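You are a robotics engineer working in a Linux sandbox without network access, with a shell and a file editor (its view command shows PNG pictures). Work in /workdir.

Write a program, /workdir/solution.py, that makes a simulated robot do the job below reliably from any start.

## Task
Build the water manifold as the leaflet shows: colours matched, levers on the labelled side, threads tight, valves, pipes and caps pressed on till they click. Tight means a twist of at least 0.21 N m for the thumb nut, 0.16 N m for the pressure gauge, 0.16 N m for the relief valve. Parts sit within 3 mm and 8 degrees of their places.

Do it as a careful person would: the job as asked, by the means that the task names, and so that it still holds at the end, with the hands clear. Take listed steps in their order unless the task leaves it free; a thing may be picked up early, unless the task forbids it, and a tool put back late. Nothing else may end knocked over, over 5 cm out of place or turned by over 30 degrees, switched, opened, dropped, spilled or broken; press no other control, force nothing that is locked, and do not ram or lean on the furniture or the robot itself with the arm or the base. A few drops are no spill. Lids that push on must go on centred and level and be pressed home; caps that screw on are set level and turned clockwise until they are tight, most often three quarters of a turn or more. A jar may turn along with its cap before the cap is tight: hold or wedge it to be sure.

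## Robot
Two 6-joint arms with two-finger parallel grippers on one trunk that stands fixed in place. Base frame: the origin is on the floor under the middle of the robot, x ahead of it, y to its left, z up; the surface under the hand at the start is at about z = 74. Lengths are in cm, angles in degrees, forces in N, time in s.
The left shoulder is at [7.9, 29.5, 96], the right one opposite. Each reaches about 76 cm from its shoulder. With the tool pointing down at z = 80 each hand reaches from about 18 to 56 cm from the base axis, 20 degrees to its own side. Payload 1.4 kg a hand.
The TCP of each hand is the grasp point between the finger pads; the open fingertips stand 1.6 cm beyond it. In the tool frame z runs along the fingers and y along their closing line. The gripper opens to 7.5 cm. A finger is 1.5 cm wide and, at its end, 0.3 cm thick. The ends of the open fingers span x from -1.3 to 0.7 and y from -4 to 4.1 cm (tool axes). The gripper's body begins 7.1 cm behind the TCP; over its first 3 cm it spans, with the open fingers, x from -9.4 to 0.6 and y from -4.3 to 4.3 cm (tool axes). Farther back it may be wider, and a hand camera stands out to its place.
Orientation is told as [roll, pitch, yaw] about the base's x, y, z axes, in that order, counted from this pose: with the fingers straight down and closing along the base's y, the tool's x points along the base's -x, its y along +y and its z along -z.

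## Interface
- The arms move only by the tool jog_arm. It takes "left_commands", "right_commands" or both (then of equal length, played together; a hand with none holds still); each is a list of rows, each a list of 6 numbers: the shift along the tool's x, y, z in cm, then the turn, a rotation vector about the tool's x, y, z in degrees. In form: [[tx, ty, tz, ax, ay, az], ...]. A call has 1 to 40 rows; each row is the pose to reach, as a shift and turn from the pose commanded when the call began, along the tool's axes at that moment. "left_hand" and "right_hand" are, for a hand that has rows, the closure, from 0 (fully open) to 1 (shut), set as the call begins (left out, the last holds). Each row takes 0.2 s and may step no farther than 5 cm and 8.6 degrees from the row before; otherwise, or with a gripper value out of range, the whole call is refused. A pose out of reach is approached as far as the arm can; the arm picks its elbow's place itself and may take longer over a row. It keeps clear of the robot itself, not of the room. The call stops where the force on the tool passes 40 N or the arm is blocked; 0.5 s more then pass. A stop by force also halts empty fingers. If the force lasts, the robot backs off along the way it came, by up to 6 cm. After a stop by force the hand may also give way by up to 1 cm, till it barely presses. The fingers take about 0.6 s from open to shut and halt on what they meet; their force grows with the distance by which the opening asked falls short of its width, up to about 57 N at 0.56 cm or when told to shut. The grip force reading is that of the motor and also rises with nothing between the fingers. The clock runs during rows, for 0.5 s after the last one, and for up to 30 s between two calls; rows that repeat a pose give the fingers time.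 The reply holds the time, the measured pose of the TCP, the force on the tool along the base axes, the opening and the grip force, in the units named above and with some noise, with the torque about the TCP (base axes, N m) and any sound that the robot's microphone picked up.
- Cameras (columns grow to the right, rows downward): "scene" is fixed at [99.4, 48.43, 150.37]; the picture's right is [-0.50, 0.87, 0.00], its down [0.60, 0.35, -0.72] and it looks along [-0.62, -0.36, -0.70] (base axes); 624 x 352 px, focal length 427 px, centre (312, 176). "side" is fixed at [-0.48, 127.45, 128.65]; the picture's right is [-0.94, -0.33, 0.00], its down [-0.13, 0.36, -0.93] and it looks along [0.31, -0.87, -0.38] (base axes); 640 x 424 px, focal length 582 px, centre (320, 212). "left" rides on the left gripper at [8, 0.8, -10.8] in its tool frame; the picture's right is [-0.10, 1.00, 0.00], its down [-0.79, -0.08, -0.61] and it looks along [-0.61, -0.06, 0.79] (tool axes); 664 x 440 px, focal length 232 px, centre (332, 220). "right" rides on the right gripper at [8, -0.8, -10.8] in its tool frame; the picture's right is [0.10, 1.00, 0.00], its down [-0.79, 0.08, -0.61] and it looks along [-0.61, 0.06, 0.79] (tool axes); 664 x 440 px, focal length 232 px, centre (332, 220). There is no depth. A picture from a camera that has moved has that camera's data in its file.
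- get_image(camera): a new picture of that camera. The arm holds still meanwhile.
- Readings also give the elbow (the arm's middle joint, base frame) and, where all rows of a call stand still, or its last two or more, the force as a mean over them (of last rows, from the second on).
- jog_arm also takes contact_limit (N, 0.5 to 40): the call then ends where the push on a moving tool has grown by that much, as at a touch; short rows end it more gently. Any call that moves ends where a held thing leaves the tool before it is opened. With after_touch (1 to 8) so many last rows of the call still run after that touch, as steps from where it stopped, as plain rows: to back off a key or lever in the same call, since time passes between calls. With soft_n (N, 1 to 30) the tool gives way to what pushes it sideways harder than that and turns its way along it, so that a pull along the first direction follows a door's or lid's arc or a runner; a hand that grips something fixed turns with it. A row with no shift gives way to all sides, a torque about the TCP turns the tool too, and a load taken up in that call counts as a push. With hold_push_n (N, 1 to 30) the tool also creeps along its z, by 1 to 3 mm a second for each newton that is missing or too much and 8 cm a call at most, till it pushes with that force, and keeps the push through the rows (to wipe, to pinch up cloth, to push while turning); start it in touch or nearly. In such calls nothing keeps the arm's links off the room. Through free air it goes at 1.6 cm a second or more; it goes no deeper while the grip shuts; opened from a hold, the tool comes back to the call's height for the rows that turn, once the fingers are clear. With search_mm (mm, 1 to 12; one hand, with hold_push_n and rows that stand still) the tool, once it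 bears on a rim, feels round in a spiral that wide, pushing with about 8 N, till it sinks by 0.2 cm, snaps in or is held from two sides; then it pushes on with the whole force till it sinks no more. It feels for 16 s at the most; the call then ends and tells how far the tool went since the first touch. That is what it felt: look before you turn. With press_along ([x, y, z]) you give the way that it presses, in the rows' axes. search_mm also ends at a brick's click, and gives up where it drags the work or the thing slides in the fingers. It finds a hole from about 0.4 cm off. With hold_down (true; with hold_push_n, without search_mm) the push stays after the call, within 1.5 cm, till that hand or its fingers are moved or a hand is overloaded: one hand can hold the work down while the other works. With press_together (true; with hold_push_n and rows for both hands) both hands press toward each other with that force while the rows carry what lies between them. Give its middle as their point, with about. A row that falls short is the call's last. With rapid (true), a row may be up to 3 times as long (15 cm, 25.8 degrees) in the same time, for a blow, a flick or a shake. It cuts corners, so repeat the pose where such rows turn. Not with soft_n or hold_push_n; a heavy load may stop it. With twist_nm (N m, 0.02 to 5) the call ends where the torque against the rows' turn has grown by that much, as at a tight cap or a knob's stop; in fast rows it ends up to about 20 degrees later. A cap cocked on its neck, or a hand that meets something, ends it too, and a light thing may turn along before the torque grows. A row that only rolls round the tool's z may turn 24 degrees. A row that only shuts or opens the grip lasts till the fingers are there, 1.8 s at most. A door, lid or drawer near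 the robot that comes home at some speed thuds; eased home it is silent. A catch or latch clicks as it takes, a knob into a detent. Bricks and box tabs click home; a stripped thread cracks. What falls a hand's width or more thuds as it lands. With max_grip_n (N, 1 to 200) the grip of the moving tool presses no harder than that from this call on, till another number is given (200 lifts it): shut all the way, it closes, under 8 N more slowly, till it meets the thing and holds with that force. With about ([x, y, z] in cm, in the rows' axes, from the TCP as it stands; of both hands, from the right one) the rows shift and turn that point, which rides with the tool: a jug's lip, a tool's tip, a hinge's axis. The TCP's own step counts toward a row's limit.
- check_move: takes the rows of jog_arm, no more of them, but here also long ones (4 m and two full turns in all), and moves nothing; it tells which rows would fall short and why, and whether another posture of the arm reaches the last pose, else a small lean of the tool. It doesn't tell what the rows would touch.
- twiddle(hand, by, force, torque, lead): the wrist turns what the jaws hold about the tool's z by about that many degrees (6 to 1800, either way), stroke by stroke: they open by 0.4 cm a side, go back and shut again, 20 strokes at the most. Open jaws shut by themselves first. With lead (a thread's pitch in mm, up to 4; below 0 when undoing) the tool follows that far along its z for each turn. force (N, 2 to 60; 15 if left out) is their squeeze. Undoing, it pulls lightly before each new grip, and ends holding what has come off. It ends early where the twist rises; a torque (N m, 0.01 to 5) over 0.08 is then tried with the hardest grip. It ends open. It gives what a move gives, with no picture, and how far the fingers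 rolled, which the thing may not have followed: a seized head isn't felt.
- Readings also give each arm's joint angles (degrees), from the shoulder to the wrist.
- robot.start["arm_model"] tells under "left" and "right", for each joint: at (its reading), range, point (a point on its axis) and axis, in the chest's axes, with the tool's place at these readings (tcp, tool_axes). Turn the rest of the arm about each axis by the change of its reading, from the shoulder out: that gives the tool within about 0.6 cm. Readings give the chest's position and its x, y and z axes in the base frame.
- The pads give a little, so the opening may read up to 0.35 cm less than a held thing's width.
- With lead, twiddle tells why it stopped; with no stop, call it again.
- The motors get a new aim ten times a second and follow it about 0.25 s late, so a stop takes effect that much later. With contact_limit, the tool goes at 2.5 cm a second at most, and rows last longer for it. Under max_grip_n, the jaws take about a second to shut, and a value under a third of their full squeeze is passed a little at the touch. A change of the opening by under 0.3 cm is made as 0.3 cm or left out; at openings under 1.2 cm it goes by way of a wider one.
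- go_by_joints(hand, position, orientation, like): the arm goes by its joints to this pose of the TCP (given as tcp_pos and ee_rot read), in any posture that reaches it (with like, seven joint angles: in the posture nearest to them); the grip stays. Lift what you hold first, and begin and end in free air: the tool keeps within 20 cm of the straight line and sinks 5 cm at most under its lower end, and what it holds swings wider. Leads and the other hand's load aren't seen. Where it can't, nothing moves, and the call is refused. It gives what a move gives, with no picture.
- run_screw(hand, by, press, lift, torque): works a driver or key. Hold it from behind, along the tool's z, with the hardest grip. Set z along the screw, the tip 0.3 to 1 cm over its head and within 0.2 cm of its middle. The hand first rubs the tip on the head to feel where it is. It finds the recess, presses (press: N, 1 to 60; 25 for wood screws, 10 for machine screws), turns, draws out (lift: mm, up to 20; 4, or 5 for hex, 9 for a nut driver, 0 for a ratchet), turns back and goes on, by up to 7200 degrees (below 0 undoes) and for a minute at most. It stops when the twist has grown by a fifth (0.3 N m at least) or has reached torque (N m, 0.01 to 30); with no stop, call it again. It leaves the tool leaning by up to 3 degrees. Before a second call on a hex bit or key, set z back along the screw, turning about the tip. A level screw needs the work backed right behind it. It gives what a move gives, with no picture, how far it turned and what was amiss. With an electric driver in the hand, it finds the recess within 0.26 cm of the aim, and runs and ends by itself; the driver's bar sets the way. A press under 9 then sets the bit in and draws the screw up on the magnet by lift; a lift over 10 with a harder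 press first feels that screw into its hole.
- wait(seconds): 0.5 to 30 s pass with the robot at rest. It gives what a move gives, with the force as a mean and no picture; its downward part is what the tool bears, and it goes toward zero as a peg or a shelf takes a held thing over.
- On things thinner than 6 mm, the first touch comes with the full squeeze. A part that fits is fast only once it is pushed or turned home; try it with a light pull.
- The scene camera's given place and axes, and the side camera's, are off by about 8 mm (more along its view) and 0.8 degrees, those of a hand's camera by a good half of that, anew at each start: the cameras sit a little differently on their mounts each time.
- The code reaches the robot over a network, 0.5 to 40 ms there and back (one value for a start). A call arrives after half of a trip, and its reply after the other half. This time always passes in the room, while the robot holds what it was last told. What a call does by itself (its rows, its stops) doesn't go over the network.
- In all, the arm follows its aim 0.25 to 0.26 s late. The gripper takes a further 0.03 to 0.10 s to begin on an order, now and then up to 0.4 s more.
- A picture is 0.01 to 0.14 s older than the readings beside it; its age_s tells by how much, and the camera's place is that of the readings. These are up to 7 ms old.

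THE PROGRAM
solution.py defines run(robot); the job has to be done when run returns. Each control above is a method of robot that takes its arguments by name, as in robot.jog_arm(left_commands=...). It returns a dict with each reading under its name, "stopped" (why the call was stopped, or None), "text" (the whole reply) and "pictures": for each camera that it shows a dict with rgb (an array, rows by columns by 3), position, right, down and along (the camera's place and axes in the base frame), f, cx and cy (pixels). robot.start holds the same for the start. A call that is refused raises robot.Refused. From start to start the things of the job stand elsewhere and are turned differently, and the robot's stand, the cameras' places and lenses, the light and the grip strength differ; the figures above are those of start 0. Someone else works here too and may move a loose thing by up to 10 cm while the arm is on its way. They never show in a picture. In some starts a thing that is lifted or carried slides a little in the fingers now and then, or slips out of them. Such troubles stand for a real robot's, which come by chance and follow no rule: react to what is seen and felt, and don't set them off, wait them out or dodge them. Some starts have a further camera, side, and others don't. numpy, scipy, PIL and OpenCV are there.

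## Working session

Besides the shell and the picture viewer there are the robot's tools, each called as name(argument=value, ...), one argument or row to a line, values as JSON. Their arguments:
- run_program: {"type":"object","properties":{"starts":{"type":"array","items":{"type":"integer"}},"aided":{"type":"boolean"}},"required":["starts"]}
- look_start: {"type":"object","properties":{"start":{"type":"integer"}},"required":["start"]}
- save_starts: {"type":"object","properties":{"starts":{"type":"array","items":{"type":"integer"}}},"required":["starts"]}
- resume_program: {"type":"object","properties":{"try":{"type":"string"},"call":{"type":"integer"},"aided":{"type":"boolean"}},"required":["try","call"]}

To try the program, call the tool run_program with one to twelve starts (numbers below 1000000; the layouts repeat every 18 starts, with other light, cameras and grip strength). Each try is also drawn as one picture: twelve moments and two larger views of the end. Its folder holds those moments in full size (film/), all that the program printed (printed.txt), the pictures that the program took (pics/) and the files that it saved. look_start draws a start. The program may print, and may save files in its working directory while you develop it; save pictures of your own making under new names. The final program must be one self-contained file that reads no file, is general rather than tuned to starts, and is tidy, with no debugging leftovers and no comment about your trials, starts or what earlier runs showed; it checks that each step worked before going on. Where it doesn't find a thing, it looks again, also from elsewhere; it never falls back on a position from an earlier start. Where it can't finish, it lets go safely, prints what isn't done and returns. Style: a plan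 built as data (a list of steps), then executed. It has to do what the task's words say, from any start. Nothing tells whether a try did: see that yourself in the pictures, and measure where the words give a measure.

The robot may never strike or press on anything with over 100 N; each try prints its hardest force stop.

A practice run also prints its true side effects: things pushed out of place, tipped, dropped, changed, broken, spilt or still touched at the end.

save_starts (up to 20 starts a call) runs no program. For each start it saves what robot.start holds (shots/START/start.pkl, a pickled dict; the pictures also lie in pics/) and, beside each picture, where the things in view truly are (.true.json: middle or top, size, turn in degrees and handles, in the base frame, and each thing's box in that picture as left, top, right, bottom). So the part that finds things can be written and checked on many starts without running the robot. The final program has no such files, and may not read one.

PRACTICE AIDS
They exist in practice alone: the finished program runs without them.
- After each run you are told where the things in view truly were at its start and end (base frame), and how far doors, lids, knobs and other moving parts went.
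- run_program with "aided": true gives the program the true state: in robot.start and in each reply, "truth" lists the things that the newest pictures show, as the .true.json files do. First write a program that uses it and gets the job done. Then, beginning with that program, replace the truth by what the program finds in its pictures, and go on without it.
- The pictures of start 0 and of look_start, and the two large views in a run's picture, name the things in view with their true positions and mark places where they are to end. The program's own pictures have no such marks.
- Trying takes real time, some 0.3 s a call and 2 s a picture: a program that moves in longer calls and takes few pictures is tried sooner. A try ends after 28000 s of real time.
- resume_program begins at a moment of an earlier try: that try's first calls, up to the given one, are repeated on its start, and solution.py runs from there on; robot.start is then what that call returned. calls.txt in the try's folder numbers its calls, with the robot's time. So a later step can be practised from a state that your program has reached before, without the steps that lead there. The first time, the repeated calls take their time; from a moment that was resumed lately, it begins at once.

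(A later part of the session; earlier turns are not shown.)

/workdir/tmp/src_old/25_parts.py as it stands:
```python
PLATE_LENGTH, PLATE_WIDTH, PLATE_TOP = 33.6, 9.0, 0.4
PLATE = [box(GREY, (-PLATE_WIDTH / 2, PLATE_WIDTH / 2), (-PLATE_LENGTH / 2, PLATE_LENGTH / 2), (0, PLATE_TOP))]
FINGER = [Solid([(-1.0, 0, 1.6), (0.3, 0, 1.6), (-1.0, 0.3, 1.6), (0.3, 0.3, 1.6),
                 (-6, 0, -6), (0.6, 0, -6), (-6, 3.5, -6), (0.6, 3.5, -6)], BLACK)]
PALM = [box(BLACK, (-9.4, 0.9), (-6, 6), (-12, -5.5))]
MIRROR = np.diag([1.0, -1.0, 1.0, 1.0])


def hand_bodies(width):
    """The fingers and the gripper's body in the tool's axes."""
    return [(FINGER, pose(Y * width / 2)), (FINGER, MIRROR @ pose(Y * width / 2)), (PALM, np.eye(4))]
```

```bash
cd /workdir; cat src/90_job.py; sed -n 150,200p lab.py
```

```text
# ---------------------------------------------------------------- the job

@dataclass(eq=False)
class Fitting:
    """One part of the leaflet: what goes on what, how far along it and how high over its foot, and how it holds.

    Where the kind is given by colour, the label at the port decides.
    """
    name: str
    kind: object
    base: str
    along: float
    height: float
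    joint: Loose
    port: int = None


@dataclass(eq=False)
class LeverCheck:
    """A look at a fitted valve's lever, which is set right if it is off by more than the tolerance."""
    name: str
    valve: Fitting
    tolerance: float


ENDS = [("inlet", 1), ("far", -1)]
SLEEVE_ON_STUD, BAR_ON_STUDS = Loose(rise=4.7, entry=0.6), Loose(rise=2.5, entry=0.6)
NUT_THREAD = Threaded(rise=2.08, entry=0.6, pitch=0.125, turns=6, twist=0.21, pace=8 * DEG)
STUB_THREAD = Threaded(rise=1.2, entry=0.3, pitch=0.2, turns=3, twist=0.16, pace=5 * DEG)
VALVE_FIT, CAP_FIT = Snapped(rise=1.5, entry=0.35), Snapped(rise=1.35, entry=0.35)
PIPE_FIT = Socketed(rise=1.55, entry=0.5)
VALVE_STEP = [Fitting(f"valve {k + 1}", VALVES, "bar", along, BAR_TOP, VALVE_FIT, k) for k, along in enumerate(PORTS)]

# The leaflet's steps in their order. The tasks within one step may be done in any order.
PLAN = [
    [Fitting(f"spacer at the {end} end", SPACER, "plate", k * STUD_SPAN, PLATE_TOP, SLEEVE_ON_STUD) for end, k in ENDS],
    [Fitting("bar", BAR, "plate", 0, PLATE_TOP + SPACER.height, BAR_ON_STUDS)],
    [Fitting(f"thumb nut at the {end} end", NUT, "plate", k * STUD_SPAN, PLATE_TOP + SPACER.height + TAB, NUT_THREAD)
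     for end, k in ENDS],
    [Fitting("pressure gauge", GAUGE, "bar", STUB_SPAN, BAR_TOP, STUB_THREAD)],
    [Fitting("relief valve", RELIEF, "bar", -STUB_SPAN, BAR_TOP, STUB_THREAD)],
    VALVE_STEP,
    [LeverCheck(f"lever check at {valve.name}", valve, 4 * DEG) for valve in VALVE_STEP],
    [Fitting(f"pipe {k + 1}", PIPES, f"valve {k + 1}", 0, 3.45, PIPE_FIT, k) for k in range(len(PORTS))],
    [Fitting(f"cap {k + 1}", CAP, f"pipe {k + 1}", 0, 5.55, CAP_FIT) for k in range(len(PORTS))],
    [LeverCheck(f"last lever check at {valve.name}", valve, 7 * DEG) for valve in VALVE_STEP],
]
ROUNDS, TRIES = 3, 4
FAULTS = (Trouble, ValueError, IndexError)


class Job:
    """Carries the plan out, and keeps track of what is where."""

    def __init__(self, robot):
        self.scene = Scene()
        self.arms = [Arm(robot, side, self.scene) for side in ("left", "right")]
        self.random = np.random.default_rng(0)
        self.labels, self.tumbled, self.lost_at = None, False, None
        self.parts, self.done, self.fast, self.shunned = {}, set(), set(), {}

    def use(self, arm):
        """Makes room for one arm."""
        for other in self.arms:
            if other is not arm:
                park(other)
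        return arm

    def nearer_arm(self, point):
        return min(self.arms, key=lambda arm: size(apply(arm.calibration.foot, arm.chain.points[0]) - point))

    def prepare(self):
        """Calibrates both arms and finds the parts."""
        for arm in self.arms:
            calibrate(self.use(arm), self.scene)
        place_trunk(self.arms, self.scene)
        for _ in range(2):
            if self.scene.missing():
                self.survey(table_places(self.scene))

    def survey(self, places):
        """Looks over some places of the table: drops the parts that have gone from there and finds the missing ones."""
        scene, shots = self.scene, []
        scene.surveyed = False
        for arm in self.arms:
            own = places[arm.sign * (places[:, 1] - scene.plate[1, 3]) > -3]
            if len(own) > 0.15 * len(places):
                own = scan(self.use(arm), scene, own, self.random)
                if arm.sign not in scene.trays and (tray := search_tray(own, scene, arm.sign)) is not None:
                    scene.trays[arm.sign] = tray
                shots += own
        if shots and not scene.leaflet_seen and (foot := search_leaflet(shots, scene)) is not None:
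            scene.leaflet, scene.leaflet_seen = leaflet_at(foot, 1.2), True
        for part in scene.parts:
            views = [] if part.mounted else best_shots(shots, part.centre, 2)
            if views and size(views[0].origin - part.centre) < 36:
                if part.edges < 0.5 and part.unsure or all(track([view], scene, part, 1.0) is False for view in views):
                    log('  stale', part.kind.name, part.centre)
                    scene.forget(part)
        if shots and scene.missing():
            scene.parts += find_parts(shots, scene, places, self.tumbled)
        scene.surveyed = True
        log_survey(self, shots)

    def loose_part(self, kind, goal, rank=0):
        """The loose part of a kind that is nearest to its goal, or the next by rank. Looks for one if none is known."""
        scene, places = self.scene, table_places(self.scene)
        for radius in (13, np.inf, np.inf, None):
            parts = [part for part in scene.parts if part.kind is kind and not part.mounted]
            if self.lost_at is None and parts:
                return sorted(parts, key=lambda part: size(part.centre - goal[:3, 3]))[rank % len(parts)]
            if radius is None:
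                raise Trouble(f"no {kind.name} is to be seen")
            if self.lost_at is not None:
                places, self.lost_at = places[np.linalg.norm((places - self.lost_at)[:, :2], axis=1) < radius], None
            self.survey(places)
            self.tumbled |= kind in scene.missing()
            places = table_places(scene)

    def kind_for(self, fitting):
        if fitting.port is None:
            return fitting.kind
        if self.labels is None:
            bar = self.parts["bar"]
            self.labels = read_labels(self.use(self.nearer_arm(bar.centre)), bar)
        return fitting.kind[self.labels[fitting.port]]

    def place_for(self, fitting):
        """Where a fitting's part is to sit, upright, in the plate's axes."""
        base = np.eye(4) if fitting.base == "plate" else inverse(self.scene.plate) @ self.parts[fitting.base].frame
        mouth = apply(base, (0, fitting.along, fitting.height + fitting.joint.rise))
        return pose(mouth - Z * fitting.joint.rise, about(Z, heading(base)))

    def fetch(self, fitting, wanted, goal):
        """Takes a part in a grasp that serves at its goal, setting it down and taking it anew as often as needed."""
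        shunned = self.shunned.setdefault(fitting.name, [])
        for _ in range(8):
            part = wanted
            try:
                if part.unsure:
                    examine(self.use(self.nearer_arm(part.centre)), part)
                if not part.mounted:
                    self.scene.ground(part)
                carry = plan_carry(self.arms, self.scene, part, goal, fitting.joint, shunned)
                log_carry(fitting, carry.part, carry)
                arm, part = self.use(carry.arm), carry.part
                turned_anew = part.mounted and not part.kind.keyed
                part.frame = pose(part.frame[:3, 3], carry.end[:3, :3]) if turned_anew else carry.start
                shunned.append((arm, 0, part.frame @ carry.grasp.frame))
                reach_down(arm, part, carry.grasp)
            except (Gone, HemmedIn):
                if part.mounted:
                    find_plate(arm)
                if not part.mounted or len(shunned) > 2 and fitting.name not in self.fast:
                    self.lose(part, part.centre)
                raise
            if carry.shove:
                self.lose(part, part.centre)
                arm.check(arm.shift((carry.end - carry.start)[:3, 3], 0.5))
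                raise Trouble(f"the {part.kind.name} had to be pushed into the open first")
            take_hold(arm, part, carry.grasp)
            shunned.pop()
            if not part.mounted:
                lift(arm)
                debug_drop(arm)
            if carry.final:
                shunned.append((arm, 1, carry.end @ carry.grasp.frame))
                return carry
            set_down(arm, carry.end)
        raise Trouble(f"the {wanted.kind.name} does not get nearer to its place")

    def fit(self, fitting, attempt):
        """Fetches a fitting's part, puts it on its mate, makes it fast and checks it."""
        scene, joint = self.scene, fitting.joint
        goal = self.place_for(fitting)
        debug_twist(self, fitting, goal)
        part = self.parts.get(fitting.name) or self.loose_part(self.kind_for(fitting), scene.plate @ goal, attempt // 2)
        carry = self.fetch(fitting, part, scene.plate @ goal)
        arm, place, fresh = carry.arm, inverse(scene.plate) @ carry.end, not part.mounted
        if fresh:
            part.clicked = False
            descent = self.enter(arm, place, joint)
            part.frame, part.mounted, self.parts[fitting.name] = arm.load, True, part
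        else:
            squared = pose(arm.load[:3, 3], carry.end[:3, :3]) @ inverse(arm.hold)
            if not arm.line(squared, twist_nm=0.6)["stopped"] and part.kind.keyed:
                arm.settle(squared, 0.3, 0.3, 4)
            log('  squared', tw(squared, arm.tool), arm.moment, truth(arm))
            descent = Descent(arm, pose([*arm.load[:2, 3], carry.end[2, 3]], carry.end[:3, :3]), joint.rise)
            descent.sink(0.8)
        fast = joint.fasten(arm, descent, fresh)
        let_go(arm)
        self.judge(fitting, part, place, fast, inspect(arm, part, place, fast))

    def judge(self, fitting, part, place, fast, miss):
        """Counts a fitting as done if it felt fast and looks right, or if it has felt fast twice."""
        if miss is None and not (fast and fitting.joint.felt):
            self.lose(part, part.centre)
            raise Trouble(f"the {part.kind.name} is not on its place")
        right = miss is None or looks_right(miss)
        if not (fast and (right or fitting.name in self.fast) or right and not fitting.joint.felt):
            self.fast |= {fitting.name} if fast else set()
            raise Trouble(f"the {part.kind.name} is not home yet")
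        seat = self.scene.plate @ place
        part.frame = seat if miss is None else nudged(seat, miss * [0, 0, 1, 1, 1, 0])
        self.done.add(fitting.name)

    def check_lever(self, check, attempt):
        """Measures a valve's lever, and takes the valve again to turn it if it is off."""
        valve, place = self.parts[check.valve.name], self.place_for(check.valve)
        turn = lever_turn(self.use(self.nearer_arm(valve.centre)), valve, place, check.tolerance)
        valve.frame = pose(valve.frame[:3, 3], about(Z, heading(self.scene.plate @ place) + turn))
        if abs(turn) > min(check.tolerance + attempt * DEG, 7 * DEG):
            self.fast.add(check.valve.name)
            self.fit(check.valve, attempt)
            raise Trouble(f"the {valve.kind.name} had to be turned by {turn / DEG:.0f} degrees")
        self.done.add(check.name)

    def enter(self, arm, place, joint):
        """Brings the held part to its mate and feels it in."""
        for stride in (0.085, 0.15, 0.11):
            descent = Descent(arm, present(arm, place, joint.rise), joint.rise)
            descent.approach()
            if descent.feel_in(joint.entry, joint.hop, stride):
                descent.sink(0.8)
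                if descent.is_in(joint.proud):
                    return descent
            arm.check(arm.shift(Z * (joint.rise + 3 - descent.height), 1.0))
        raise Trouble(f"the {arm.held.kind.name} does not find its way in")

    def lose(self, part, near):
        """Notes that a part has to be looked for."""
        self.scene.forget(part)
        self.parts = {name: other for name, other in self.parts.items() if other is not part}
        self.fast &= set(self.parts)
        self.lost_at = near

    def recover(self):
        """Brings the hands back to being empty and clear, whatever has gone wrong."""
        for arm in self.arms:
            if arm.held and arm.held.mounted:
                let_go(arm)
            elif arm.emptied:
                self.lose(arm.held, arm.tool[:3, 3])
                arm.held, self.tumbled = None, True
            elif arm.held:
                part = arm.held
                arm.shift(3 * self.scene.way_up(arm.tool), 1.0)
                set_down(arm, plan_stop(self.arms, self.scene, arm))
                part.unsure |= self.tumbled and part.kind.squat
            if arm.gap_at(arm.joints, self.scene.obstacles(), OPEN) < CLEAR or arm.width < 1:
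                arm.relax(min(arm.width + 1, OPEN))
                arm.shift(5 * self.scene.way_up(arm.tool), 1.0)

    def do(self, step):
        """Does the tasks of one step; one that keeps failing is tried again after the others."""
        building = isinstance(step[0], Fitting)
        for _, task, attempt in itertools.product(range(ROUNDS if building else 1), step, range(TRIES)):
            if task.name not in self.done:
                try:
                    log_step(self, task)
                    (self.fit if building else self.check_lever)(task, attempt)
                except FAULTS as trouble:
                    print(f"{task.name}: {trouble}")
                    log_trouble(task, trouble)
                    self.tidy_up()
        if building and any(task.name not in self.done for task in step):
            raise Trouble("a step failed again and again")

    def tidy_up(self):
        for _ in range(3):
            try:
                return self.recover()
            except FAULTS as trouble:
                print(f"while clearing the hands: {trouble}")
                log_trouble(None, trouble)

    def finish(self):
        self.tidy_up()
        for arm in self.arms:
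            try:
                park(arm)
            except FAULTS as trouble:
                print(trouble)


def run(robot):
    job = Job(robot)
    try:
        job.prepare()
        for step in PLAN:
            job.do(step)
    except FAULTS as trouble:
        print(f"Giving up: {trouble}")
    job.finish()
    left = [task.name for step in PLAN for task in step if task.name not in job.done]
    print(f"Not done: {', '.join(left)}" if left else "The manifold is built.")
def main(robot,steps=None,only=None):
    """like sol.run, but resumable"""
    robot,job=begin(robot)
    try:
        try:
            if job is None: job=Job(robot); job.prepare(); checkpoint(job,f'prepared real {time.time()-T0:.0f} cpu {time.process_time():.0f}')
            if mode()=='drop':
                CAP_S[0]=2400; job.labels=list(LABELLED); steps=0
                K=[VALVES['blue'],PIPES['red'],RELIEF,VALVES['red'],NUT,PIPES['blue'],VALVES['white'],CAP,GAUGE,VALVES['green'],PIPES['white'],SPACER,CAP,NUT]
                for k,kind in enumerate(np.roll(K,-3*int(os.getcwd()[-1]))):
                    DROP[0]=2; f=Fitting(f'drop {k} {kind.name}',kind,'plate',0,PLATE_TOP,Loose(1.0,0.6))
                    for _ in range(7):
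                        try:
                            log_step(job,f); spot=apply(job.scene.plate,((k%2)*4.6-2.3,(k//2-3)*4.2,PLATE_TOP)); goal=pose(spot)
                            p=job.loose_part(kind,pose(job.scene.plate[:3,3]+40*X) if DROP[0]==2 else goal) 
                            if DROP[0]<2: p=min([q for q in job.scene.parts if q.kind is kind],key=lambda q:q.frame[2,2]-2*q.unsure)
                            c=job.fetch(f,p,goal); set_down(c.arm,c.end); c.arm.look(); log(' PUT',true_part(p)); break
                        except FAULTS as t: log_trouble(f,t); job.tidy_up()
            for step in PLAN[:steps]: job.do([f for f in step if only is None or f.name in only])
        except Trouble as t: log('GIVING UP',t)
        job.finish(); checkpoint(job,f'END real {time.time()-T0:.0f} cpu {time.process_time():.0f} sim {LAST[0]["time"]} rss {rss()} done {len(job.done)}')
    except TimeUp: log('TIME UP')
    except Exception: log('CRASH',traceback.format_exc())
class Replay:
    """feeds a recorded run's replies back, from call n on"""
    class Refused(Exception): pass
    def __init__(s,run,n=0):
        import dev
        s.L={x[0]:x for x in rec.load(run)}; s.n=n; s.pics={(m,c):p for m,c,p,l in dev.shots(run)}
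        s.start=s.L[0][3]
    def __getattr__(s,name):
        if name.startswith('__'): raise AttributeError(name)
        def call(**kw):
            import dev
            s.n+=1; n,nm,k,r=s.L[s.n]; assert nm==name,(n,nm,name)
            if name=='get_image': r=dict(r); c=kw['camera']; p=dict(s.pics[n,c]); p['rgb']=dev.rgb(p); r['pictures']={c:p}
            return r
        return call
def offline(run,ck=None):
    """a Job (or None) wired to a replay of a run; logs go to stdout"""
    run=run if '/' in run else __import__('glob').glob('/workdir/runs/'+run)[0]
    ROBOT[0]=Replay(run,ck or 0); _LOG[0]=sys.stdout; os.makedirs('/workdir/tmp/off',exist_ok=True); run=os.path.abspath(run)
    job=load(f'{run}/ck_{ck}.pkl')[1] if ck else None
    os.chdir('/workdir/tmp/off'); os.system('rm -f z_*.png'); return job
```

```bash
cd /workdir; cat src/80_skills.py
```

```text
# ---------------------------------------------------------------- picking up and putting down

PINCH = np.array([PAD_MIDDLE, 0, FINGERTIP - 0.7])


class Gone(Trouble):
    """A part is not where it was thought to be."""


def standoff(arm, tool, width, least):
    """The lowest pose above this one, and at least so far above it, that is well clear of everything."""
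    obstacles, heights = arm.scene.obstacles(arm.held), least + np.arange(-2.1, 9, 0.7)
    poses = shifted(tool, arm.scene.way_up(tool) * heights[:, None])
    gaps = [arm.gap_at(each, obstacles, width) if arm.chain.margin(each) > 2 * DEG else -9 for each in arm.solve(poses)]
    return poses[np.argmax(np.minimum(gaps, CLEAR) - 0.5 * (heights < least - 0.1) * (least + 3 - heights))]


def opening_for(arm, span, tool, part):
    """An opening that leaves about as much room beside a part as beside its neighbours."""
    margins, obstacles = np.array([0.25, 0.4, 0.6, 0.9, 1.3]), arm.scene.obstacles(part)
    widths = np.minimum(span + 2 * margins, OPEN)
    gaps = [room(arm, tool, width, obstacles, 4.0) for width in widths]
    return widths[np.argmax(np.minimum(gaps, margins) + 0.1 * margins)]


def headroom(part, tool):
    """How far the tool must rise from a grasp for its fingertips to be over the part."""
    return apply(part.frame, part.kind.skin)[:, 2].max() + 0.6 - apply(tool, Z * FINGERTIP)[2]


def reach_down(arm, part, grasp):
    """Looks at a part closely and puts the open fingers round it."""
    scene, name = arm.scene, part.kind.name
    above = headroom(part, part.frame @ grasp.frame)
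    arm.travel(standoff(arm, part.frame @ grasp.frame, OPEN, above + 2.0), OPEN)
    shots = [arm.look()]
    seen = track(shots, scene, part)
    if seen is None:
        shots = [arm.look_at(part.centre, 20)]
        seen = track(shots, scene, part)
        arm.travel(standoff(arm, part.frame @ grasp.frame, OPEN, above + 2.0))
    debug(shots[-1], [part.body], part.centre, 'hover')
    if seen is False:
        raise Gone(f"the {name} is not where it was")
    if not part.mounted and second_thought(shots[-1], scene, part):
        raise Trouble(f"the {name} looks different from near")
    for other in scene.parts:
        if other is not part and not other.mounted and size(other.centre - part.centre) < 12:
            track(shots, scene, other, 1.0)
    width = opening_for(arm, grasp.span, part.frame @ grasp.frame, part)
    hover = shifted(part.frame @ grasp.frame, above * scene.way_up(part.frame @ grasp.frame))
    arm.check(arm.line(hover, width=width))
    arm.settle(hover, 0.12, 0.3)
    shots.append(arm.look())
    if not (track(shots, scene, part, 0.5, 0.4 if seen else 0.6) or seen and track(shots[1:], scene, part) is not False):
        raise Gone(f"the {name} is not where it was")
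    tool = part.frame @ grasp.frame
    arm.check(arm.shift(tool[:3, 3] - arm.tool[:3, 3], 0.7))
    arm.settle(tool, 0.08, 0.08, 8)
    log('  down', tw(arm.tool, tool), 'open', round(width, 2), force(arm))
    if size(twist_between(arm.tool, tool)[3:] / [0.4, 0.4, 0.7 if part.kind in (SPACER, CAP) else 0.4]) > 1:
        part.unsure = not part.mounted and part.kind is not BAR
        raise Trouble(f"the fingers do not get down to the {name}")


def take_hold(arm, part, grasp):
    """Shuts the fingers on the part that is between them."""
    tool = part.frame @ grasp.frame
    arm.play([arm.command] * 3, 0.0)
    log('  shut', arm.width, grasp.width, tw(arm.tool, tool))
    if abs(arm.width - grasp.width) > 0.5:
        raise Trouble(f"the fingers did not shut on the {part.kind.name} as they should")
    slip = twist_between(pose(PINCH), inverse(arm.tool) @ tool @ pose(PINCH)) * [0, 1, 0, 1, 0, 1]
    arm.held, arm.held_width = part, arm.width
    arm.hold = nudged(pose(PINCH), slip) @ pose(-PINCH) @ inverse(grasp.frame)


def sight_held(arm, shot):
    """Corrects the pose of the held part in the hand, in case it has slid."""
    view, kind = copy.copy(shot), arm.held.kind
    view.camera, lever_shows = arm.lens, kind in VALVES.values() and abs(arm.hold[1, 0]) < 0.8

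    def fit_from(hold, slide):
        spread = np.diag([0.8 * DEG, 10 * slide * DEG, 0.8 * DEG, slide, 0.04, slide]) ** 2
        spread[:3, :3] += np.outer(hold[:3, 2], hold[:3, 2]) * ((5 if lever_shows else 1) * DEG) ** 2
        return refine([view], kind.solids, hold, carried(spread, PINCH, hold[:3, 3]), (), (6, 4, 2.5, 1.5))

    shifts = lattice(0.2, 7)[:, [0, 2, 1]]
    holds = swing(about(Y, np.arange(-40, 41, 5) * DEG), PINCH) @ arm.hold
    scores = np.array([likeness(view, kind, hold, view.open, shifts)[0] for hold in holds])
    scores -= 0.1 * dot(shifts, shifts) + 0.1 * abs(np.linspace(-1, 1, len(holds)))[:, None]
    best, shift = np.unravel_index(scores.argmax(), scores.shape)
    slid = shifted(holds[best], shifts[shift])
    slid = turn_lever(view, kind, slid, view.open) if lever_shows else slid
    fit, other = fit_from(arm.hold, 0.1), fit_from(slid, 0.25)
    log('  held', fit.hits, round(fit.share, 2), tw(arm.hold, fit.frame), '| other', other.hits, tw(arm.hold, other.frame), arm.width)
    swung = size(twist_between(arm.hold, other.frame)[:2])
    end_on = abs(other.frame[:3, 2] @ unit(apply(other.frame, kind.middle) - view.origin)) > 0.99 and not kind.squat
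    if other.hits > (1.3 + 2 * swung * kind.squat) * fit.hits + 5 and other.share > 0.5 and not end_on:
        fit = other
    debug(view, [(kind.solids, fit.frame)], apply(fit.frame, kind.middle), 'held') if fit is other or fit.share < .5 else 0
    if fit.share > 0.25:
        arm.hold = fit.frame


def lift(arm):
    """Raises the held part clear of what it stood on, and out from under the robot's beam."""
    under = BEAM_FRONT + 1.5 - apply(inverse(arm.scene.trunk) @ arm.load, arm.held.kind.skin)[:, 0].min()
    up = 2.5 * arm.scene.way_up(arm.tool)
    arm.check(arm.shift(up + max(under - up[0], 0) * X, 0.6))
    arm.check(arm.line(standoff(arm, arm.tool, arm.width, 2.1), 1.0))
    sight_held(arm, arm.look())


class Descent:
    """Lets a held part down to its seat under a light push, told by how far the command leads the soft arm."""

    def __init__(self, arm, seat, rise):
        self.arm, self.seat, self.rise, self.free = arm, seat, rise, arm.lead + 0.5
        self.sag, self.felt_about = np.nan_to_num(arm.chain.backward(arm.command) - arm.joints), False

    @property
    def height(self):
        return self.arm.load[2, 3] - self.seat[2, 3]

    @property
    def aside(self):
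        return size((self.arm.load - self.seat)[:2, 3])

    @property
    def push(self):
        return self.arm.lead - self.free

    def approach(self):
        """Goes down till the part touches or enters its mate."""
        for _ in range(10):
            before = self.height
            self.step(np.zeros(3), -0.3)
            if self.height > self.rise + 0.1 and self.height < before - 0.1:
                self.free = self.arm.lead
                self.sag = np.nan_to_num(self.arm.chain.backward(self.arm.command) - self.arm.joints)
            if self.push > 0.5 or self.height < self.rise - 0.1:
                break

    def step(self, offset, up, hop=()):
        """Moves towards an offset from the seat's axis and up by so much, by way of the heights of a hop."""
        arm = self.arm
        miss = twist_between(arm.load, shifted(self.seat, offset))
        aim = shifted(arm.command, [*np.clip(0.8 * miss[3:5], -0.25, 0.25), up])
        arm.check(arm.play([shifted(aim, height * Z) for height in (*hop, 0)]))
        log('    step', offset[:2], tw(self.seat, arm.load), 'push', round(self.push, 2), force(arm), truth(arm))

    def feel_in(self, entry, hop, stride):
        """Sets the part down at place after place along a spiral till it sinks in. Gives whether it did."""
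        sunk = self.rise - entry
        for angle in np.sqrt(4 * math.pi * np.r_[0, 0, 0, np.arange(46)]):
            if self.height < sunk or self.aside > 0.8:
                break
            if angle > 0 and not self.felt_about:
                sunk, self.felt_about = min(sunk, self.height - 0.15), True
            offset = stride * angle / (2 * math.pi) * np.array([math.cos(angle), math.sin(angle), 0])
            self.step(offset, max(self.push - 0.7, -0.4), hop if angle else ())
        return self.height < sunk

    def is_in(self, proud):
        """Whether the part stands upright in its mate, and has not tipped in the fingers or slid down beside it."""
        if self.felt_about and not self.arm.held.kind.squat:
            sight_held(self.arm, self.arm.look())
        log('    is in?', tw(self.seat, self.arm.load))
        return self.aside < 0.7 and -0.5 < self.height < proud and self.arm.load[2, 2] > math.cos(9 * DEG)

    def sink(self, push):
        """Lets the part down as far as it goes, without pressing it sideways."""
        for _ in range(14):
            arm, before = self.arm, self.height
            aside = (arm.told - arm.command)[:2, 3]
            arm.check(arm.shift([*0.5 * aside, self.push - min(max(before, 0) + 0.6, push)], 0.5))
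            log('    sink', tw(self.seat, arm.load), 'push', round(self.push, 2), force(arm), truth(arm))
            if before - self.height < 0.06 and size(aside) < 0.3:
                break


def let_go(arm):
    """Takes the push off, opens the fingers and lifts them clear."""
    part, width = arm.held, arm.width
    arm.relax()
    part.frame, arm.held = part.frame if arm.emptied else arm.load, None
    span = max(width, 0 if part.kind is BAR else 2 * abs(apply(arm.hold, part.kind.skin)[:, 1]).max())
    arm.play([arm.command] * 2, opening_for(arm, span, arm.tool, part))
    arm.check(arm.shift(Z * (headroom(part, arm.tool) + 1.0), 0.8))


def set_down(arm, place):
    """Puts the held part down on the table."""
    part = arm.held
    arm.travel(standoff(arm, place @ inverse(arm.hold), arm.width, 2.1))
    sight_held(arm, arm.look())
    arm.check(arm.line(shifted(place, 0.9 * Z) @ inverse(arm.hold)))
    arm.settle(shifted(place, 0.9 * Z) @ inverse(arm.hold), 0.2, 0.25, 8)
    descent = Descent(arm, place, 0.0)
    descent.approach()
    descent.sink(0.5)
    let_go(arm)
    part.frame = shifted(place, (part.frame - place)[:3, 3] * [1, 1, 0])
    part.unsure = part.kind.squat and unsteady(part.kind, place) or part.kind.propped(place)


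def examine(arm, part):
    """Looks at a part that may have tumbled from three sides, to tell whether it is there and how it lies."""
    scene, area = arm.scene, part.centre + lattice(2.0, 1)
    outward = unit((part.centre - apply(arm.calibration.foot, arm.chain.points[0])) * [1, 1, 0])
    shots = [arm.look_at(part.centre, 17, unit(about(Z, aside * DEG) @ outward - Z)) for aside in (-80, 0, 80)]
    scene.forget(part)
    for propped in (None, part.kind):
        found = find_parts(shots, scene, area, True, propped)
        seen = next((each for each in found if each.kind is part.kind), None)
        if seen and seen.edges > 0.6:
            break
    debug_examine(shots, found, part)
    scene.parts += [each for each in found if each is not seen and each.edges > 0.6]
    if seen is None:
        raise Gone(f"the {part.kind.name} is not where it was")
    part.frame, part.unsure = seen.frame, False
    log('  examined', part.kind.name, part.centre, 'tilt', round(np.degrees(np.arccos(part.frame[2, 2].clip(-1, 1)))), 'propped' * int(part.kind.propped(part.frame)), round(seen.edges, 2), true_part(part))
    scene.parts.append(part)


# ---------------------------------------------------------------- the mounting plate and what is on it

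def sight_mount(arm, shot, skip=None):
    """Fits the plate, with all that is mounted on it, to a picture."""
    scene = arm.scene
    solids = PLATE + STUDS + [Solid(apply(inverse(scene.plate) @ part.frame, solid.corners), solid.colour)
                              for part in scene.parts if part.mounted and part not in (skip, arm.held)
                              for solid in part.kind.solids]
    spread = carried(9 * arm.calibration.uncertainty(shot.told[0], shot.camera), shot.origin, scene.plate[:3, 3])
    others = [(arm.held.kind.solids, shot.camera @ inverse(arm.lens) @ arm.hold)] if arm.held else []
    others += [skip.body] if skip else []
    return refine([shot], solids, scene.plate, spread + spreads(0.1, 0.1, 0.1, 0.1), others, (8, 5, 3, 2, 1.5), 4.0)


def find_plate(arm):
    """Looks for the plate afresh, as it may have been moved."""
    scene = arm.scene
    for along in ((0.4, 0, -1), (0.3, -0.5, -1), (0.3, 0.5, -1)):
        shot = arm.look_at(scene.plate[:3, 3], 30, unit(np.array(along)))
        for guess in (scene.plate, search_plate(shot)):
            if guess is not None:
                others = [(part.kind.solids, guess @ inverse(scene.plate) @ part.frame)
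                          for part in scene.parts if part.mounted]
                fit = refine([shot], PLATE, guess, spreads(0.3, 3, 0.7, 0.15), others, (8, 5, 3, 2, 1.5), 4.0)
                log('  plate', fit.hits, round(fit.share, 2), tw(scene.plate, fit.frame))
                if fit.hits > 30 and fit.share > 0.55:
                    scene.move_plate(on_table(fit.frame))
                    return
    raise Trouble("the mounting plate is not to be seen")


def present(arm, place, rise):
    """Brings the held part right over its mate. The place is told in the plate's axes. Gives the seat's pose."""
    scene = arm.scene
    for fresh in (False, True):
        if fresh:
            find_plate(arm)
        arm.travel(standoff(arm, shifted(scene.plate @ place, Z * rise) @ inverse(arm.hold), arm.width, 2.1))
        for close in (False, True):
            shot = arm.look()
            sight_held(arm, shot)
            fit = sight_mount(arm, shot)
            seat = fit.frame @ place
            log('  mount', fit.hits, fit.total, tw(scene.plate @ place, seat))
            debug(shot, [(PLATE + STUDS, fit.frame), (arm.held.kind.solids, arm.load)] + [(p.kind.solids, fit.frame @ inverse(arm.scene.plate) @ p.frame) for p in arm.scene.parts if p.mounted], shifted(seat, Z * rise)[:3, 3], 'mount') if close else 0
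            if not fresh and (fit.share < 0.4 < fit.total / 100 or size((seat - scene.plate @ place)[:2, 3]) > 0.6):
                break
            tool = shifted(seat, Z * (rise + 0.9)) @ inverse(arm.hold)
            if not close:
                arm.check(arm.line(tool, 1.0))
            arm.settle(tool, 0.06 if close else 0.15, 0.25)
        else:
            return seat


def looks_right(miss):
    return size(miss[3:]) < 0.33 and size(miss[:2]) < 7 * DEG


def sight_seated(arm, shot, part, place, starts, spin=0.01):
    """Fits a part on its mate to a picture, once from each of some twists from its place. Spin is in degrees."""
    scene, kind = arm.scene, part.kind
    shot.camera = scene.plate @ inverse(sight_mount(arm, shot, part).frame) @ shot.camera
    spread = spreads(0.3, 0.3, 0.1, 0.3) if kind is BAR else spreads(2, spin, 0.06, 0.3)
    return [refine([shot], kind.solids, nudged(scene.plate @ place, start), spread, scene.bodies(part), (4, 2.5, 1.5))
            for start in starts]


def inspect(arm, part, place, fast):
    """Measures a part that was just let go on its mate. Gives its twist from its place, or None if it is not there.

    It takes a second look, from another side, where the first one is poor or goes against what was felt.
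    """
    miss = None
    for again in (False, True):
        shot = arm.look_at(part.centre, 16, unit(np.array([0.7, 0, -1]))) if again else arm.look()
        fits = sight_seated(arm, shot, part, place, np.outer([0, 0.5, 1.0], np.r_[0, 0, 0, Z]))
        fit = max(fits, key=lambda each: each.hits * (1.15 if fast and each is fits[0] else 1))
        log('  inspect', [each.hits for each in fits], fit.total, tw(arm.scene.plate @ place, fit.frame), truth(arm, part.kind))
        debug(shot, [(part.kind.solids, fit.frame)], part.centre, 'inspect')
        if fit.hits > 12 and fit.share > 0.4:
            part.frame, miss = fit.frame, twist_between(arm.scene.plate @ place, fit.frame)
            if looks_right(miss) or not fast:
                break
    return miss


def lever_turn(arm, valve, place, tolerance):
    """By how much a valve is turned from its place, seen from the lever's side; from three places if it seems far off."""
    turns, spins = [], np.r_[0, -6, 6, -12, 12, -20:-90:-10, 20:90:10] * DEG
    for aside in (0, -0.5, 0.5):
        shot = arm.look_at(valve.centre, 17, unit(arm.scene.plate[:3, :3] @ [0.9, aside, -1]))
        fits = sight_seated(arm, shot, valve, place, np.outer(spins, np.r_[Z, 0, 0, 0]), 6)
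        fit = max(fits, key=lambda each: each.hits * each.share * (1.1 if each is fits[0] else 1))
        log('  lever', fit.hits, fit.total, tw(arm.scene.plate @ place, fit.frame), 'from', shot.origin - valve.centre, true_yaw(valve.kind))
        debug(shot, [(valve.kind.solids, fit.frame)], valve.centre, 'lever')
        if fit.hits > 25 and fit.share > 0.45:
            turns.append(twist_between(arm.scene.plate @ place, fit.frame)[2])
            if abs(turns[-1]) < tolerance - DEG:
                return turns[-1]
    if not turns:
        raise Trouble(f"the lever of the {valve.kind.name} is not to be seen")
    return np.median(turns)


def read_labels(arm, bar):
    """The colours of the labels under the bar's ports."""
    patch = np.c_[tuple(combinations([-1.3], np.linspace(-1, 1, 7), [1.5, 1.7, 1.9]))]
    odds = np.zeros((len(PORTS), len(LABELLED)))
    for aside in (0, 0.4, -0.4):
        shot = arm.look_at(bar.centre, 19, unit(bar.frame[:3, :3] @ [1, aside, -0.9]))
        shot.camera = arm.scene.plate @ inverse(sight_mount(arm, shot).frame) @ shot.camera
        for k, port in enumerate(PORTS):
            points = apply(bar.frame, patch + Y * port)
            odds[k] += [np.mean(shot.odds_at(colour, shot.project(points)) * shot.shows(points))
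                        for colour in LABELLED.values()]
        ports, colours = linear_sum_assignment(-odds)
        log('  labels', odds.round(1).tolist())
        if np.sort(odds[ports, colours])[1] > 0.5:
            return [list(LABELLED)[colour] for colour in colours]
    raise Trouble("the labels on the bar cannot be read")
```

```bash
cd /workdir; cat src/25_parts.py
```

```text
# ---------------------------------------------------------------- the things of the job and the hand

@dataclass
class Grip:
    """A place at which the fingers may take a part: their tips pass it by the depth.

    Turns are directions of the closing line in degrees, and the offset moves the place along it.
    Leans are the least and the greatest angle, in degrees, by which the fingers may point away from the part's foot.
    An endwise grip closes along the part's axis; its turns are the directions from which the fingers come.
    What stands out beside the place by no more than the bulge may come between the fingers.
    """
    height: float
    width: float
    depth: float
    turns: tuple = (0,)
    offset: float = 0.0
    cost: float = 0.0
    leans: tuple = (0, 140)
    endwise: bool = False
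    bulge: float = 0.06


@dataclass(eq=False)
class Kind:
    """A sort of part. Its z axis points up once it is fitted, and its origin is the middle of its foot."""
    name: str
    solids: list
    grips: list = ()
    rests: list = ()
    keyed: bool = False

    def __post_init__(self):
        self.corners = np.vstack([solid.corners for solid in self.solids])
        self.height = self.corners[:, 2].max()
        self.middle, self.squat = Z * self.height / 2, self.height < 4.5
        self.reach = np.linalg.norm(self.corners - self.middle, axis=1).max()
        self.skin = np.vstack([solid.skin(max(0.6, self.reach / 20)) for solid in self.solids])
        self.rests = [self.resting(*angles) for angles in [(0, 0), *self.rests]]
        self.faces = {}

    def resting(self, tilt, spin=0):
        """The pose in which the part, tilted by so many degrees, touches the floor with its middle over the origin."""
        rotation = about(Y, tilt * DEG) @ about(Z, spin * DEG)
        return pose(-turned(rotation, self.middle) * [1, 1, 0] - Z * (self.corners @ rotation[2]).min(), rotation)

    def propped(self, frame):
        """Whether the part could keep this pose only by leaning on something."""
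        ups = np.array([rest[2, :3] for rest in self.rests])
        apart = angle_between(ups, frame[2, :3]) if self.keyed else angle_between(ups, Z) - angle_between(frame[2, :3], Z)
        return abs(apart).min() > 7 * DEG

    def face(self, direction):
        """Points that stand for the part as seen along a direction, with their colours, and points just around it."""
        key = tuple(np.round(direction * 8).astype(int))
        if key not in self.faces:
            along = unit(np.array(key, float))
            axes = np.linalg.svd(along[None])[2][1:]
            cell = min(math.sqrt(ConvexHull(self.skin @ axes.T).volume / 90), 0.6)
            ticks = cell * np.arange(-int(self.reach / cell) - 2, int(self.reach / cell) + 3)
            points = self.middle + np.c_[tuple(combinations(ticks, ticks))] @ axes
            eye = self.middle - 300 * along
            depth, colour = cast([(self.solids, np.eye(4))], eye, unit(points - eye))
            hit = np.isfinite(depth)
            apart, (rows, columns) = ndimage.distance_transform_edt(~hit.reshape(len(ticks), -1), return_indices=True)
            ring, nearest = (apart.ravel() > 1) & (apart.ravel() <= 2), (rows * len(ticks) + columns).ravel()
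            points = eye + unit(points - eye) * depth[nearest, None]
            inner, ring = hit & (colour != SHINY), np.flatnonzero(ring & (colour[nearest] != SHINY))[::2]
            points[inner] -= 0.08 * unit((points[inner] - self.middle) @ axes.T @ axes)
            colours = np.r_[np.where(colour == BRASS, POLISHED, colour)[inner], colour[nearest[ring]]]
            self.faces[key] = np.vstack([points[inner], points[ring]]), colours, inner.sum(), inner.sum() * cell ** 2
        return self.faces[key]


PLATE_LENGTH, PLATE_WIDTH, PLATE_TOP, STUD_TOP, STUD_SPAN = 33.5, 8.86, 0.8, 5.5, 15.21
TAB, BAR_TOP, PORT_TOP, STUB_TOP, STUB_SPAN = 0.42, 2.8, 4.3, 4.0, 11.28
PORTS = np.array([1.5, 0.5, -0.5, -1.5]) * 4.505
LABELLED = {"blue": BLUE, "red": RED, "white": WHITE, "green": GREEN}

PLATE = [box(GREY, (-PLATE_WIDTH / 2, PLATE_WIDTH / 2), (-PLATE_LENGTH / 2, PLATE_LENGTH / 2),
             (PLATE_TOP - 0.1, PLATE_TOP))]
STUDS = [lathe(SHINY, (0.78, PLATE_TOP), (0.78, STUD_TOP), sides=12, at=pose(Y * y)) for y in (STUD_SPAN, -STUD_SPAN)]
INLET = pose((0, 11.3, 1.3), about(Y, -90 * DEG))

BAR = Kind("manifold bar", [
    box(SHINY, (-1.24, 1.24), (-12.85, 12.85), (0, BAR_TOP - 0.05)),
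    box(BRIGHT, (-1.25, 1.25), (-12.86, 12.86), (BAR_TOP - 0.05, BAR_TOP)),
    box(SHINY, (-1.24, 1.24), (-16.59, 16.59), (0, TAB - 0.03)),
    *[box(BRIGHT, (-1.25, 1.25), (12.86 * k, 16.6 * k), (TAB - 0.03, TAB)) for k in (1, -1)],
    lathe(BRASS, (2.15, 1.25), (2.15, 2.1), sides=6, phase=30 * DEG, at=INLET),
    lathe(BRASS, (1.72, 2.1), (1.72, 3.68), (1.52, 3.78), at=INLET),
    *[lathe(BRASS, (1.08, BAR_TOP), (1.08, STUB_TOP - 0.08), (0.92, STUB_TOP), at=pose(Y * y))
      for y in (STUB_SPAN, -STUB_SPAN)],
    *[lathe(COPPER, (1.47, BAR_TOP), (1.47, PORT_TOP - 0.08), (1.31, PORT_TOP), at=pose(Y * y)) for y in PORTS]],
    [Grip(3.7, 5.97, 0.65, (0, 180), leans=(0, 30))], keyed=True)
SPACER = Kind("spacer sleeve", [lathe(BLACK, (2.17, 0), (2.17, 2.2))], [Grip(1.3, 2.17, 0.7)], [(90, 0)])
NUT = Kind("thumb nut", [lathe(BRASS, (2.76, 0.58), (2.76, 1.6), sides=12), lathe(BRASS, (1.6, 0), (1.6, 0.58))],
           [Grip(1.2, 2.72, 0.45, leans=(0, 125)), Grip(0.68, 2.72, 0.35, leans=(130, 180))],
           [(180, 0), (90, 0), (46, 0)])
GAUGE = Kind("pressure gauge", [
    lathe(BLACK, (4.25, 2.4), (4.55, 2.55), (4.55, 4.1), (4.35, 4.4), sides=32),
    lathe(BRIGHT, (4.07, 4.3), (4.07, 4.42), sides=32),
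    lathe(BRASS, (2.08, 0), (2.08, 2.4), sides=6)],
    [Grip(3.4, 4.55, 0.9, leans=(0, 115)), Grip(2.95, 4.55, 0.6, leans=(120, 180))], [(180, 0), (90, 0), (63, 0)])
RELIEF = Kind("relief valve", [
    lathe(BRASS, (1.98, 0), (1.98, 1.5)),
    lathe(BRASS, (2.19, 1.5), (2.19, 3.8)),
    lathe(YELLOW, (2.75, 3.8), (2.75, 5.28), (2.16, 5.58))],
    [Grip(4.5, 2.75, 0.8), Grip(2.3, 2.19, 0.5, cost=2.0, leans=(60, 120)),
     Grip(2.79, 5.58, 0.55, (0, 5, 10), cost=2.0, endwise=True)], [(83.6, 0)])
CAP = Kind("test cap", [lathe(BLACK, (2.66, 0), (2.66, 1.84), (2.0, 2.2))],
           [Grip(1.1, 2.66, 0.65, leans=(0, 180))], [(90, 0), (180, 0)])
VALVES = {name: Kind(f"{name} lever valve", [
    lathe(BRASS, (2.34, 0), (2.34, 5.0)),
    box(colour, (-2.25, -1.65), (-0.57, 0.57), (1.39, 4.5))],
    [Grip(3.8, 2.34, 0.9, (0, 180)), Grip(3.6, 3.42, 0.8, (90, 270), -0.54, 0.3),
     Grip(3.6, 3.49, 0.7, (74, 106, 254, 286), -0.57, 0.6), Grip(3.8, 2.34, 0.7, (25, 155, 205, 335), cost=1.5),
     Grip(2.5, 5.0, 0.55, range(4, 360, 10), cost=1.5, endwise=True)], [(90, 106), (90, -106)], keyed=True)
    for name, colour in LABELLED.items()}
PIPES = {name: Kind(f"{name} pipe", [
    lathe(colour, (1.55, 0), (1.55, 5.0)),
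    lathe(BRASS, (2.26, 5.0), (2.26, 5.55), sides=6),
    lathe(BRASS, (1.8, 5.55), (1.8, 6.8), (1.6, 6.9))],
    [Grip(6.25, 1.8, 0.5, leans=(0, 110), bulge=0.25), Grip(3.2, 1.55, 0.45, cost=0.6),
     Grip(3.45, 6.9, 0.15, (0, 5, 10), cost=2.5, endwise=True)], [(88, 30)])
    for name, colour in LABELLED.items()}
LEVERS = {kind: Kind("lever", [Solid(kind.solids[0].corners, SHINY), kind.solids[1]]) for kind in VALVES.values()}
STOCK = {BAR: 1, SPACER: 2, NUT: 2, GAUGE: 1, RELIEF: 1, CAP: 4,
         **{kind: 1 for kind in [*VALVES.values(), *PIPES.values()]}}

TRAY_LENGTH, TRAY_WIDTH, TRAY_FLOOR, TRAY_RIM = 28.0, 25.0, 0.4, 1.25
TRAY = [box(WOOD, (-14, 14), (-12.5, 12.5), (0, TRAY_FLOOR)),
        *[box(WOOD, (13.6 * k, 14 * k), (-12.5, 12.5), (0, TRAY_RIM)) for k in (1, -1)],
        *[box(WOOD, (-14, 14), (12.1 * k, 12.5 * k), (0, TRAY_RIM)) for k in (1, -1)]]
PEG_ROWS = {1: [(8.0, 2.83, 1.4, 1.7), (8.0, 8.5, 1.4, 1.7), (-0.9, 6.0, 0.85, 1.6), (-8.5, 6.0, 0.85, 1.6)],
            -1: [(8.5, 2.8, 1.15, 2.2), (8.5, 8.4, 1.15, 2.2), (-8.0, 5.1, 1.25, 1.3)]}
PEGS = {side: [lathe(WOOD, (width, 0), (width, height), sides=10, at=pose((x, y * k, 0)))
               for x, y, width, height in rows for k in (1, -1)] for side, rows in PEG_ROWS.items()}
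BEAM_FRONT = 16.3
TRUNK = [box(BLACK, (-8, BEAM_FRONT), (-42.5, 42.5), (78, 85.9)), box(BLACK, (-8, 1), (-4, 4), (85, 150)),
         *[lathe(BLACK, (11, 85), (11, 102), sides=10, at=pose((6, y, 0))) for y in (30, -30)]]
# The room round its own body that the robot keeps the hands out of, as the motors tell their poses.
KEPT_OUT = [box(BLACK, (-8, BEAM_FRONT + 0.6), (-43.5, 43.5), (78, 86.5)),
            *[lathe(BLACK, (13, 85), (13, 104), sides=16, at=pose((6, y, 0))) for y in (30, -30)]]
LEAFLET_WIDTH, LEAFLET_HEIGHT, LEAFLET_SLOPE = 42.6, 27.0, 0.5
UNSEEN = [box(WOOD, (0, 90), (-80, 80), (TABLE, TABLE + 7))]

OPEN, FINGERTIP, PAD_MIDDLE = 7.5, 1.62, -0.25


def finger(front, backs):
    """A finger's pieces from its tip on, given where its front edge is and where its back edge is at each cut."""
    cuts = list(zip((FINGERTIP, -1.12, -3.8, -5.2, -6.4), backs, (0.25, 0.75, 1.85, 2.5, 3.0), (0.25, 0.4, 0.8, 1.2, 1.5)))
    return [Solid([corner for z, back, front_y, back_y in pair
                   for corner in [(front, 0, z), (front, front_y, z), (back, 0, z), (back, back_y, z)]], BLACK)
            for pair in zip(cuts, cuts[1:])]


FINGER = finger(0.55, (-0.56, -2.98, -6.0, -9.4, -9.4))
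FINGER_ROOM = finger(0.65, (-0.72, -4.0, -7.3, -9.4, -9.4))
PALM = [box(BLACK, (-9.4, 0.7), (-4.8, 4.8), (-9.0, -6.4))]
MIRROR = np.diag([1.0, -1.0, 1.0, 1.0])


def hand_bodies(width):
    """The fingers and the gripper's body in the tool's axes."""
    return [(FINGER, pose(Y * width / 2)), (FINGER, MIRROR @ pose(Y * width / 2)), (PALM, np.eye(4))]


def balls(points, radius):
    return np.c_[points, np.full(len(points), radius)]


FINGER_BALLS = np.vstack([balls(solid.skin(spacing), radius) for solid, spacing, radius
                          in zip(FINGER_ROOM, (0.45, 0.8, 1.2, 1.2), (0.0, 0.15, 0.3, 0.3))])
BODY_BALLS = np.vstack([balls(PALM[0].skin(1.6), 0.5), balls([(-4.4, 0, z) for z in (-11, -14, -17)], 3.8),
                        balls([(x, 0, -11.7) for x in (0, 2, 4, 6)], 1.5), balls([(8.7, 0, -11.6)], 3.0)])


def hand_balls(width):
    """Balls that cover the hand, as rows of place and radius in the tool's axes."""
    finger = FINGER_BALLS + [0, width / 2, 0, 0]
    return np.vstack([finger, finger * [1, -1, 1, 1], BODY_BALLS])
```

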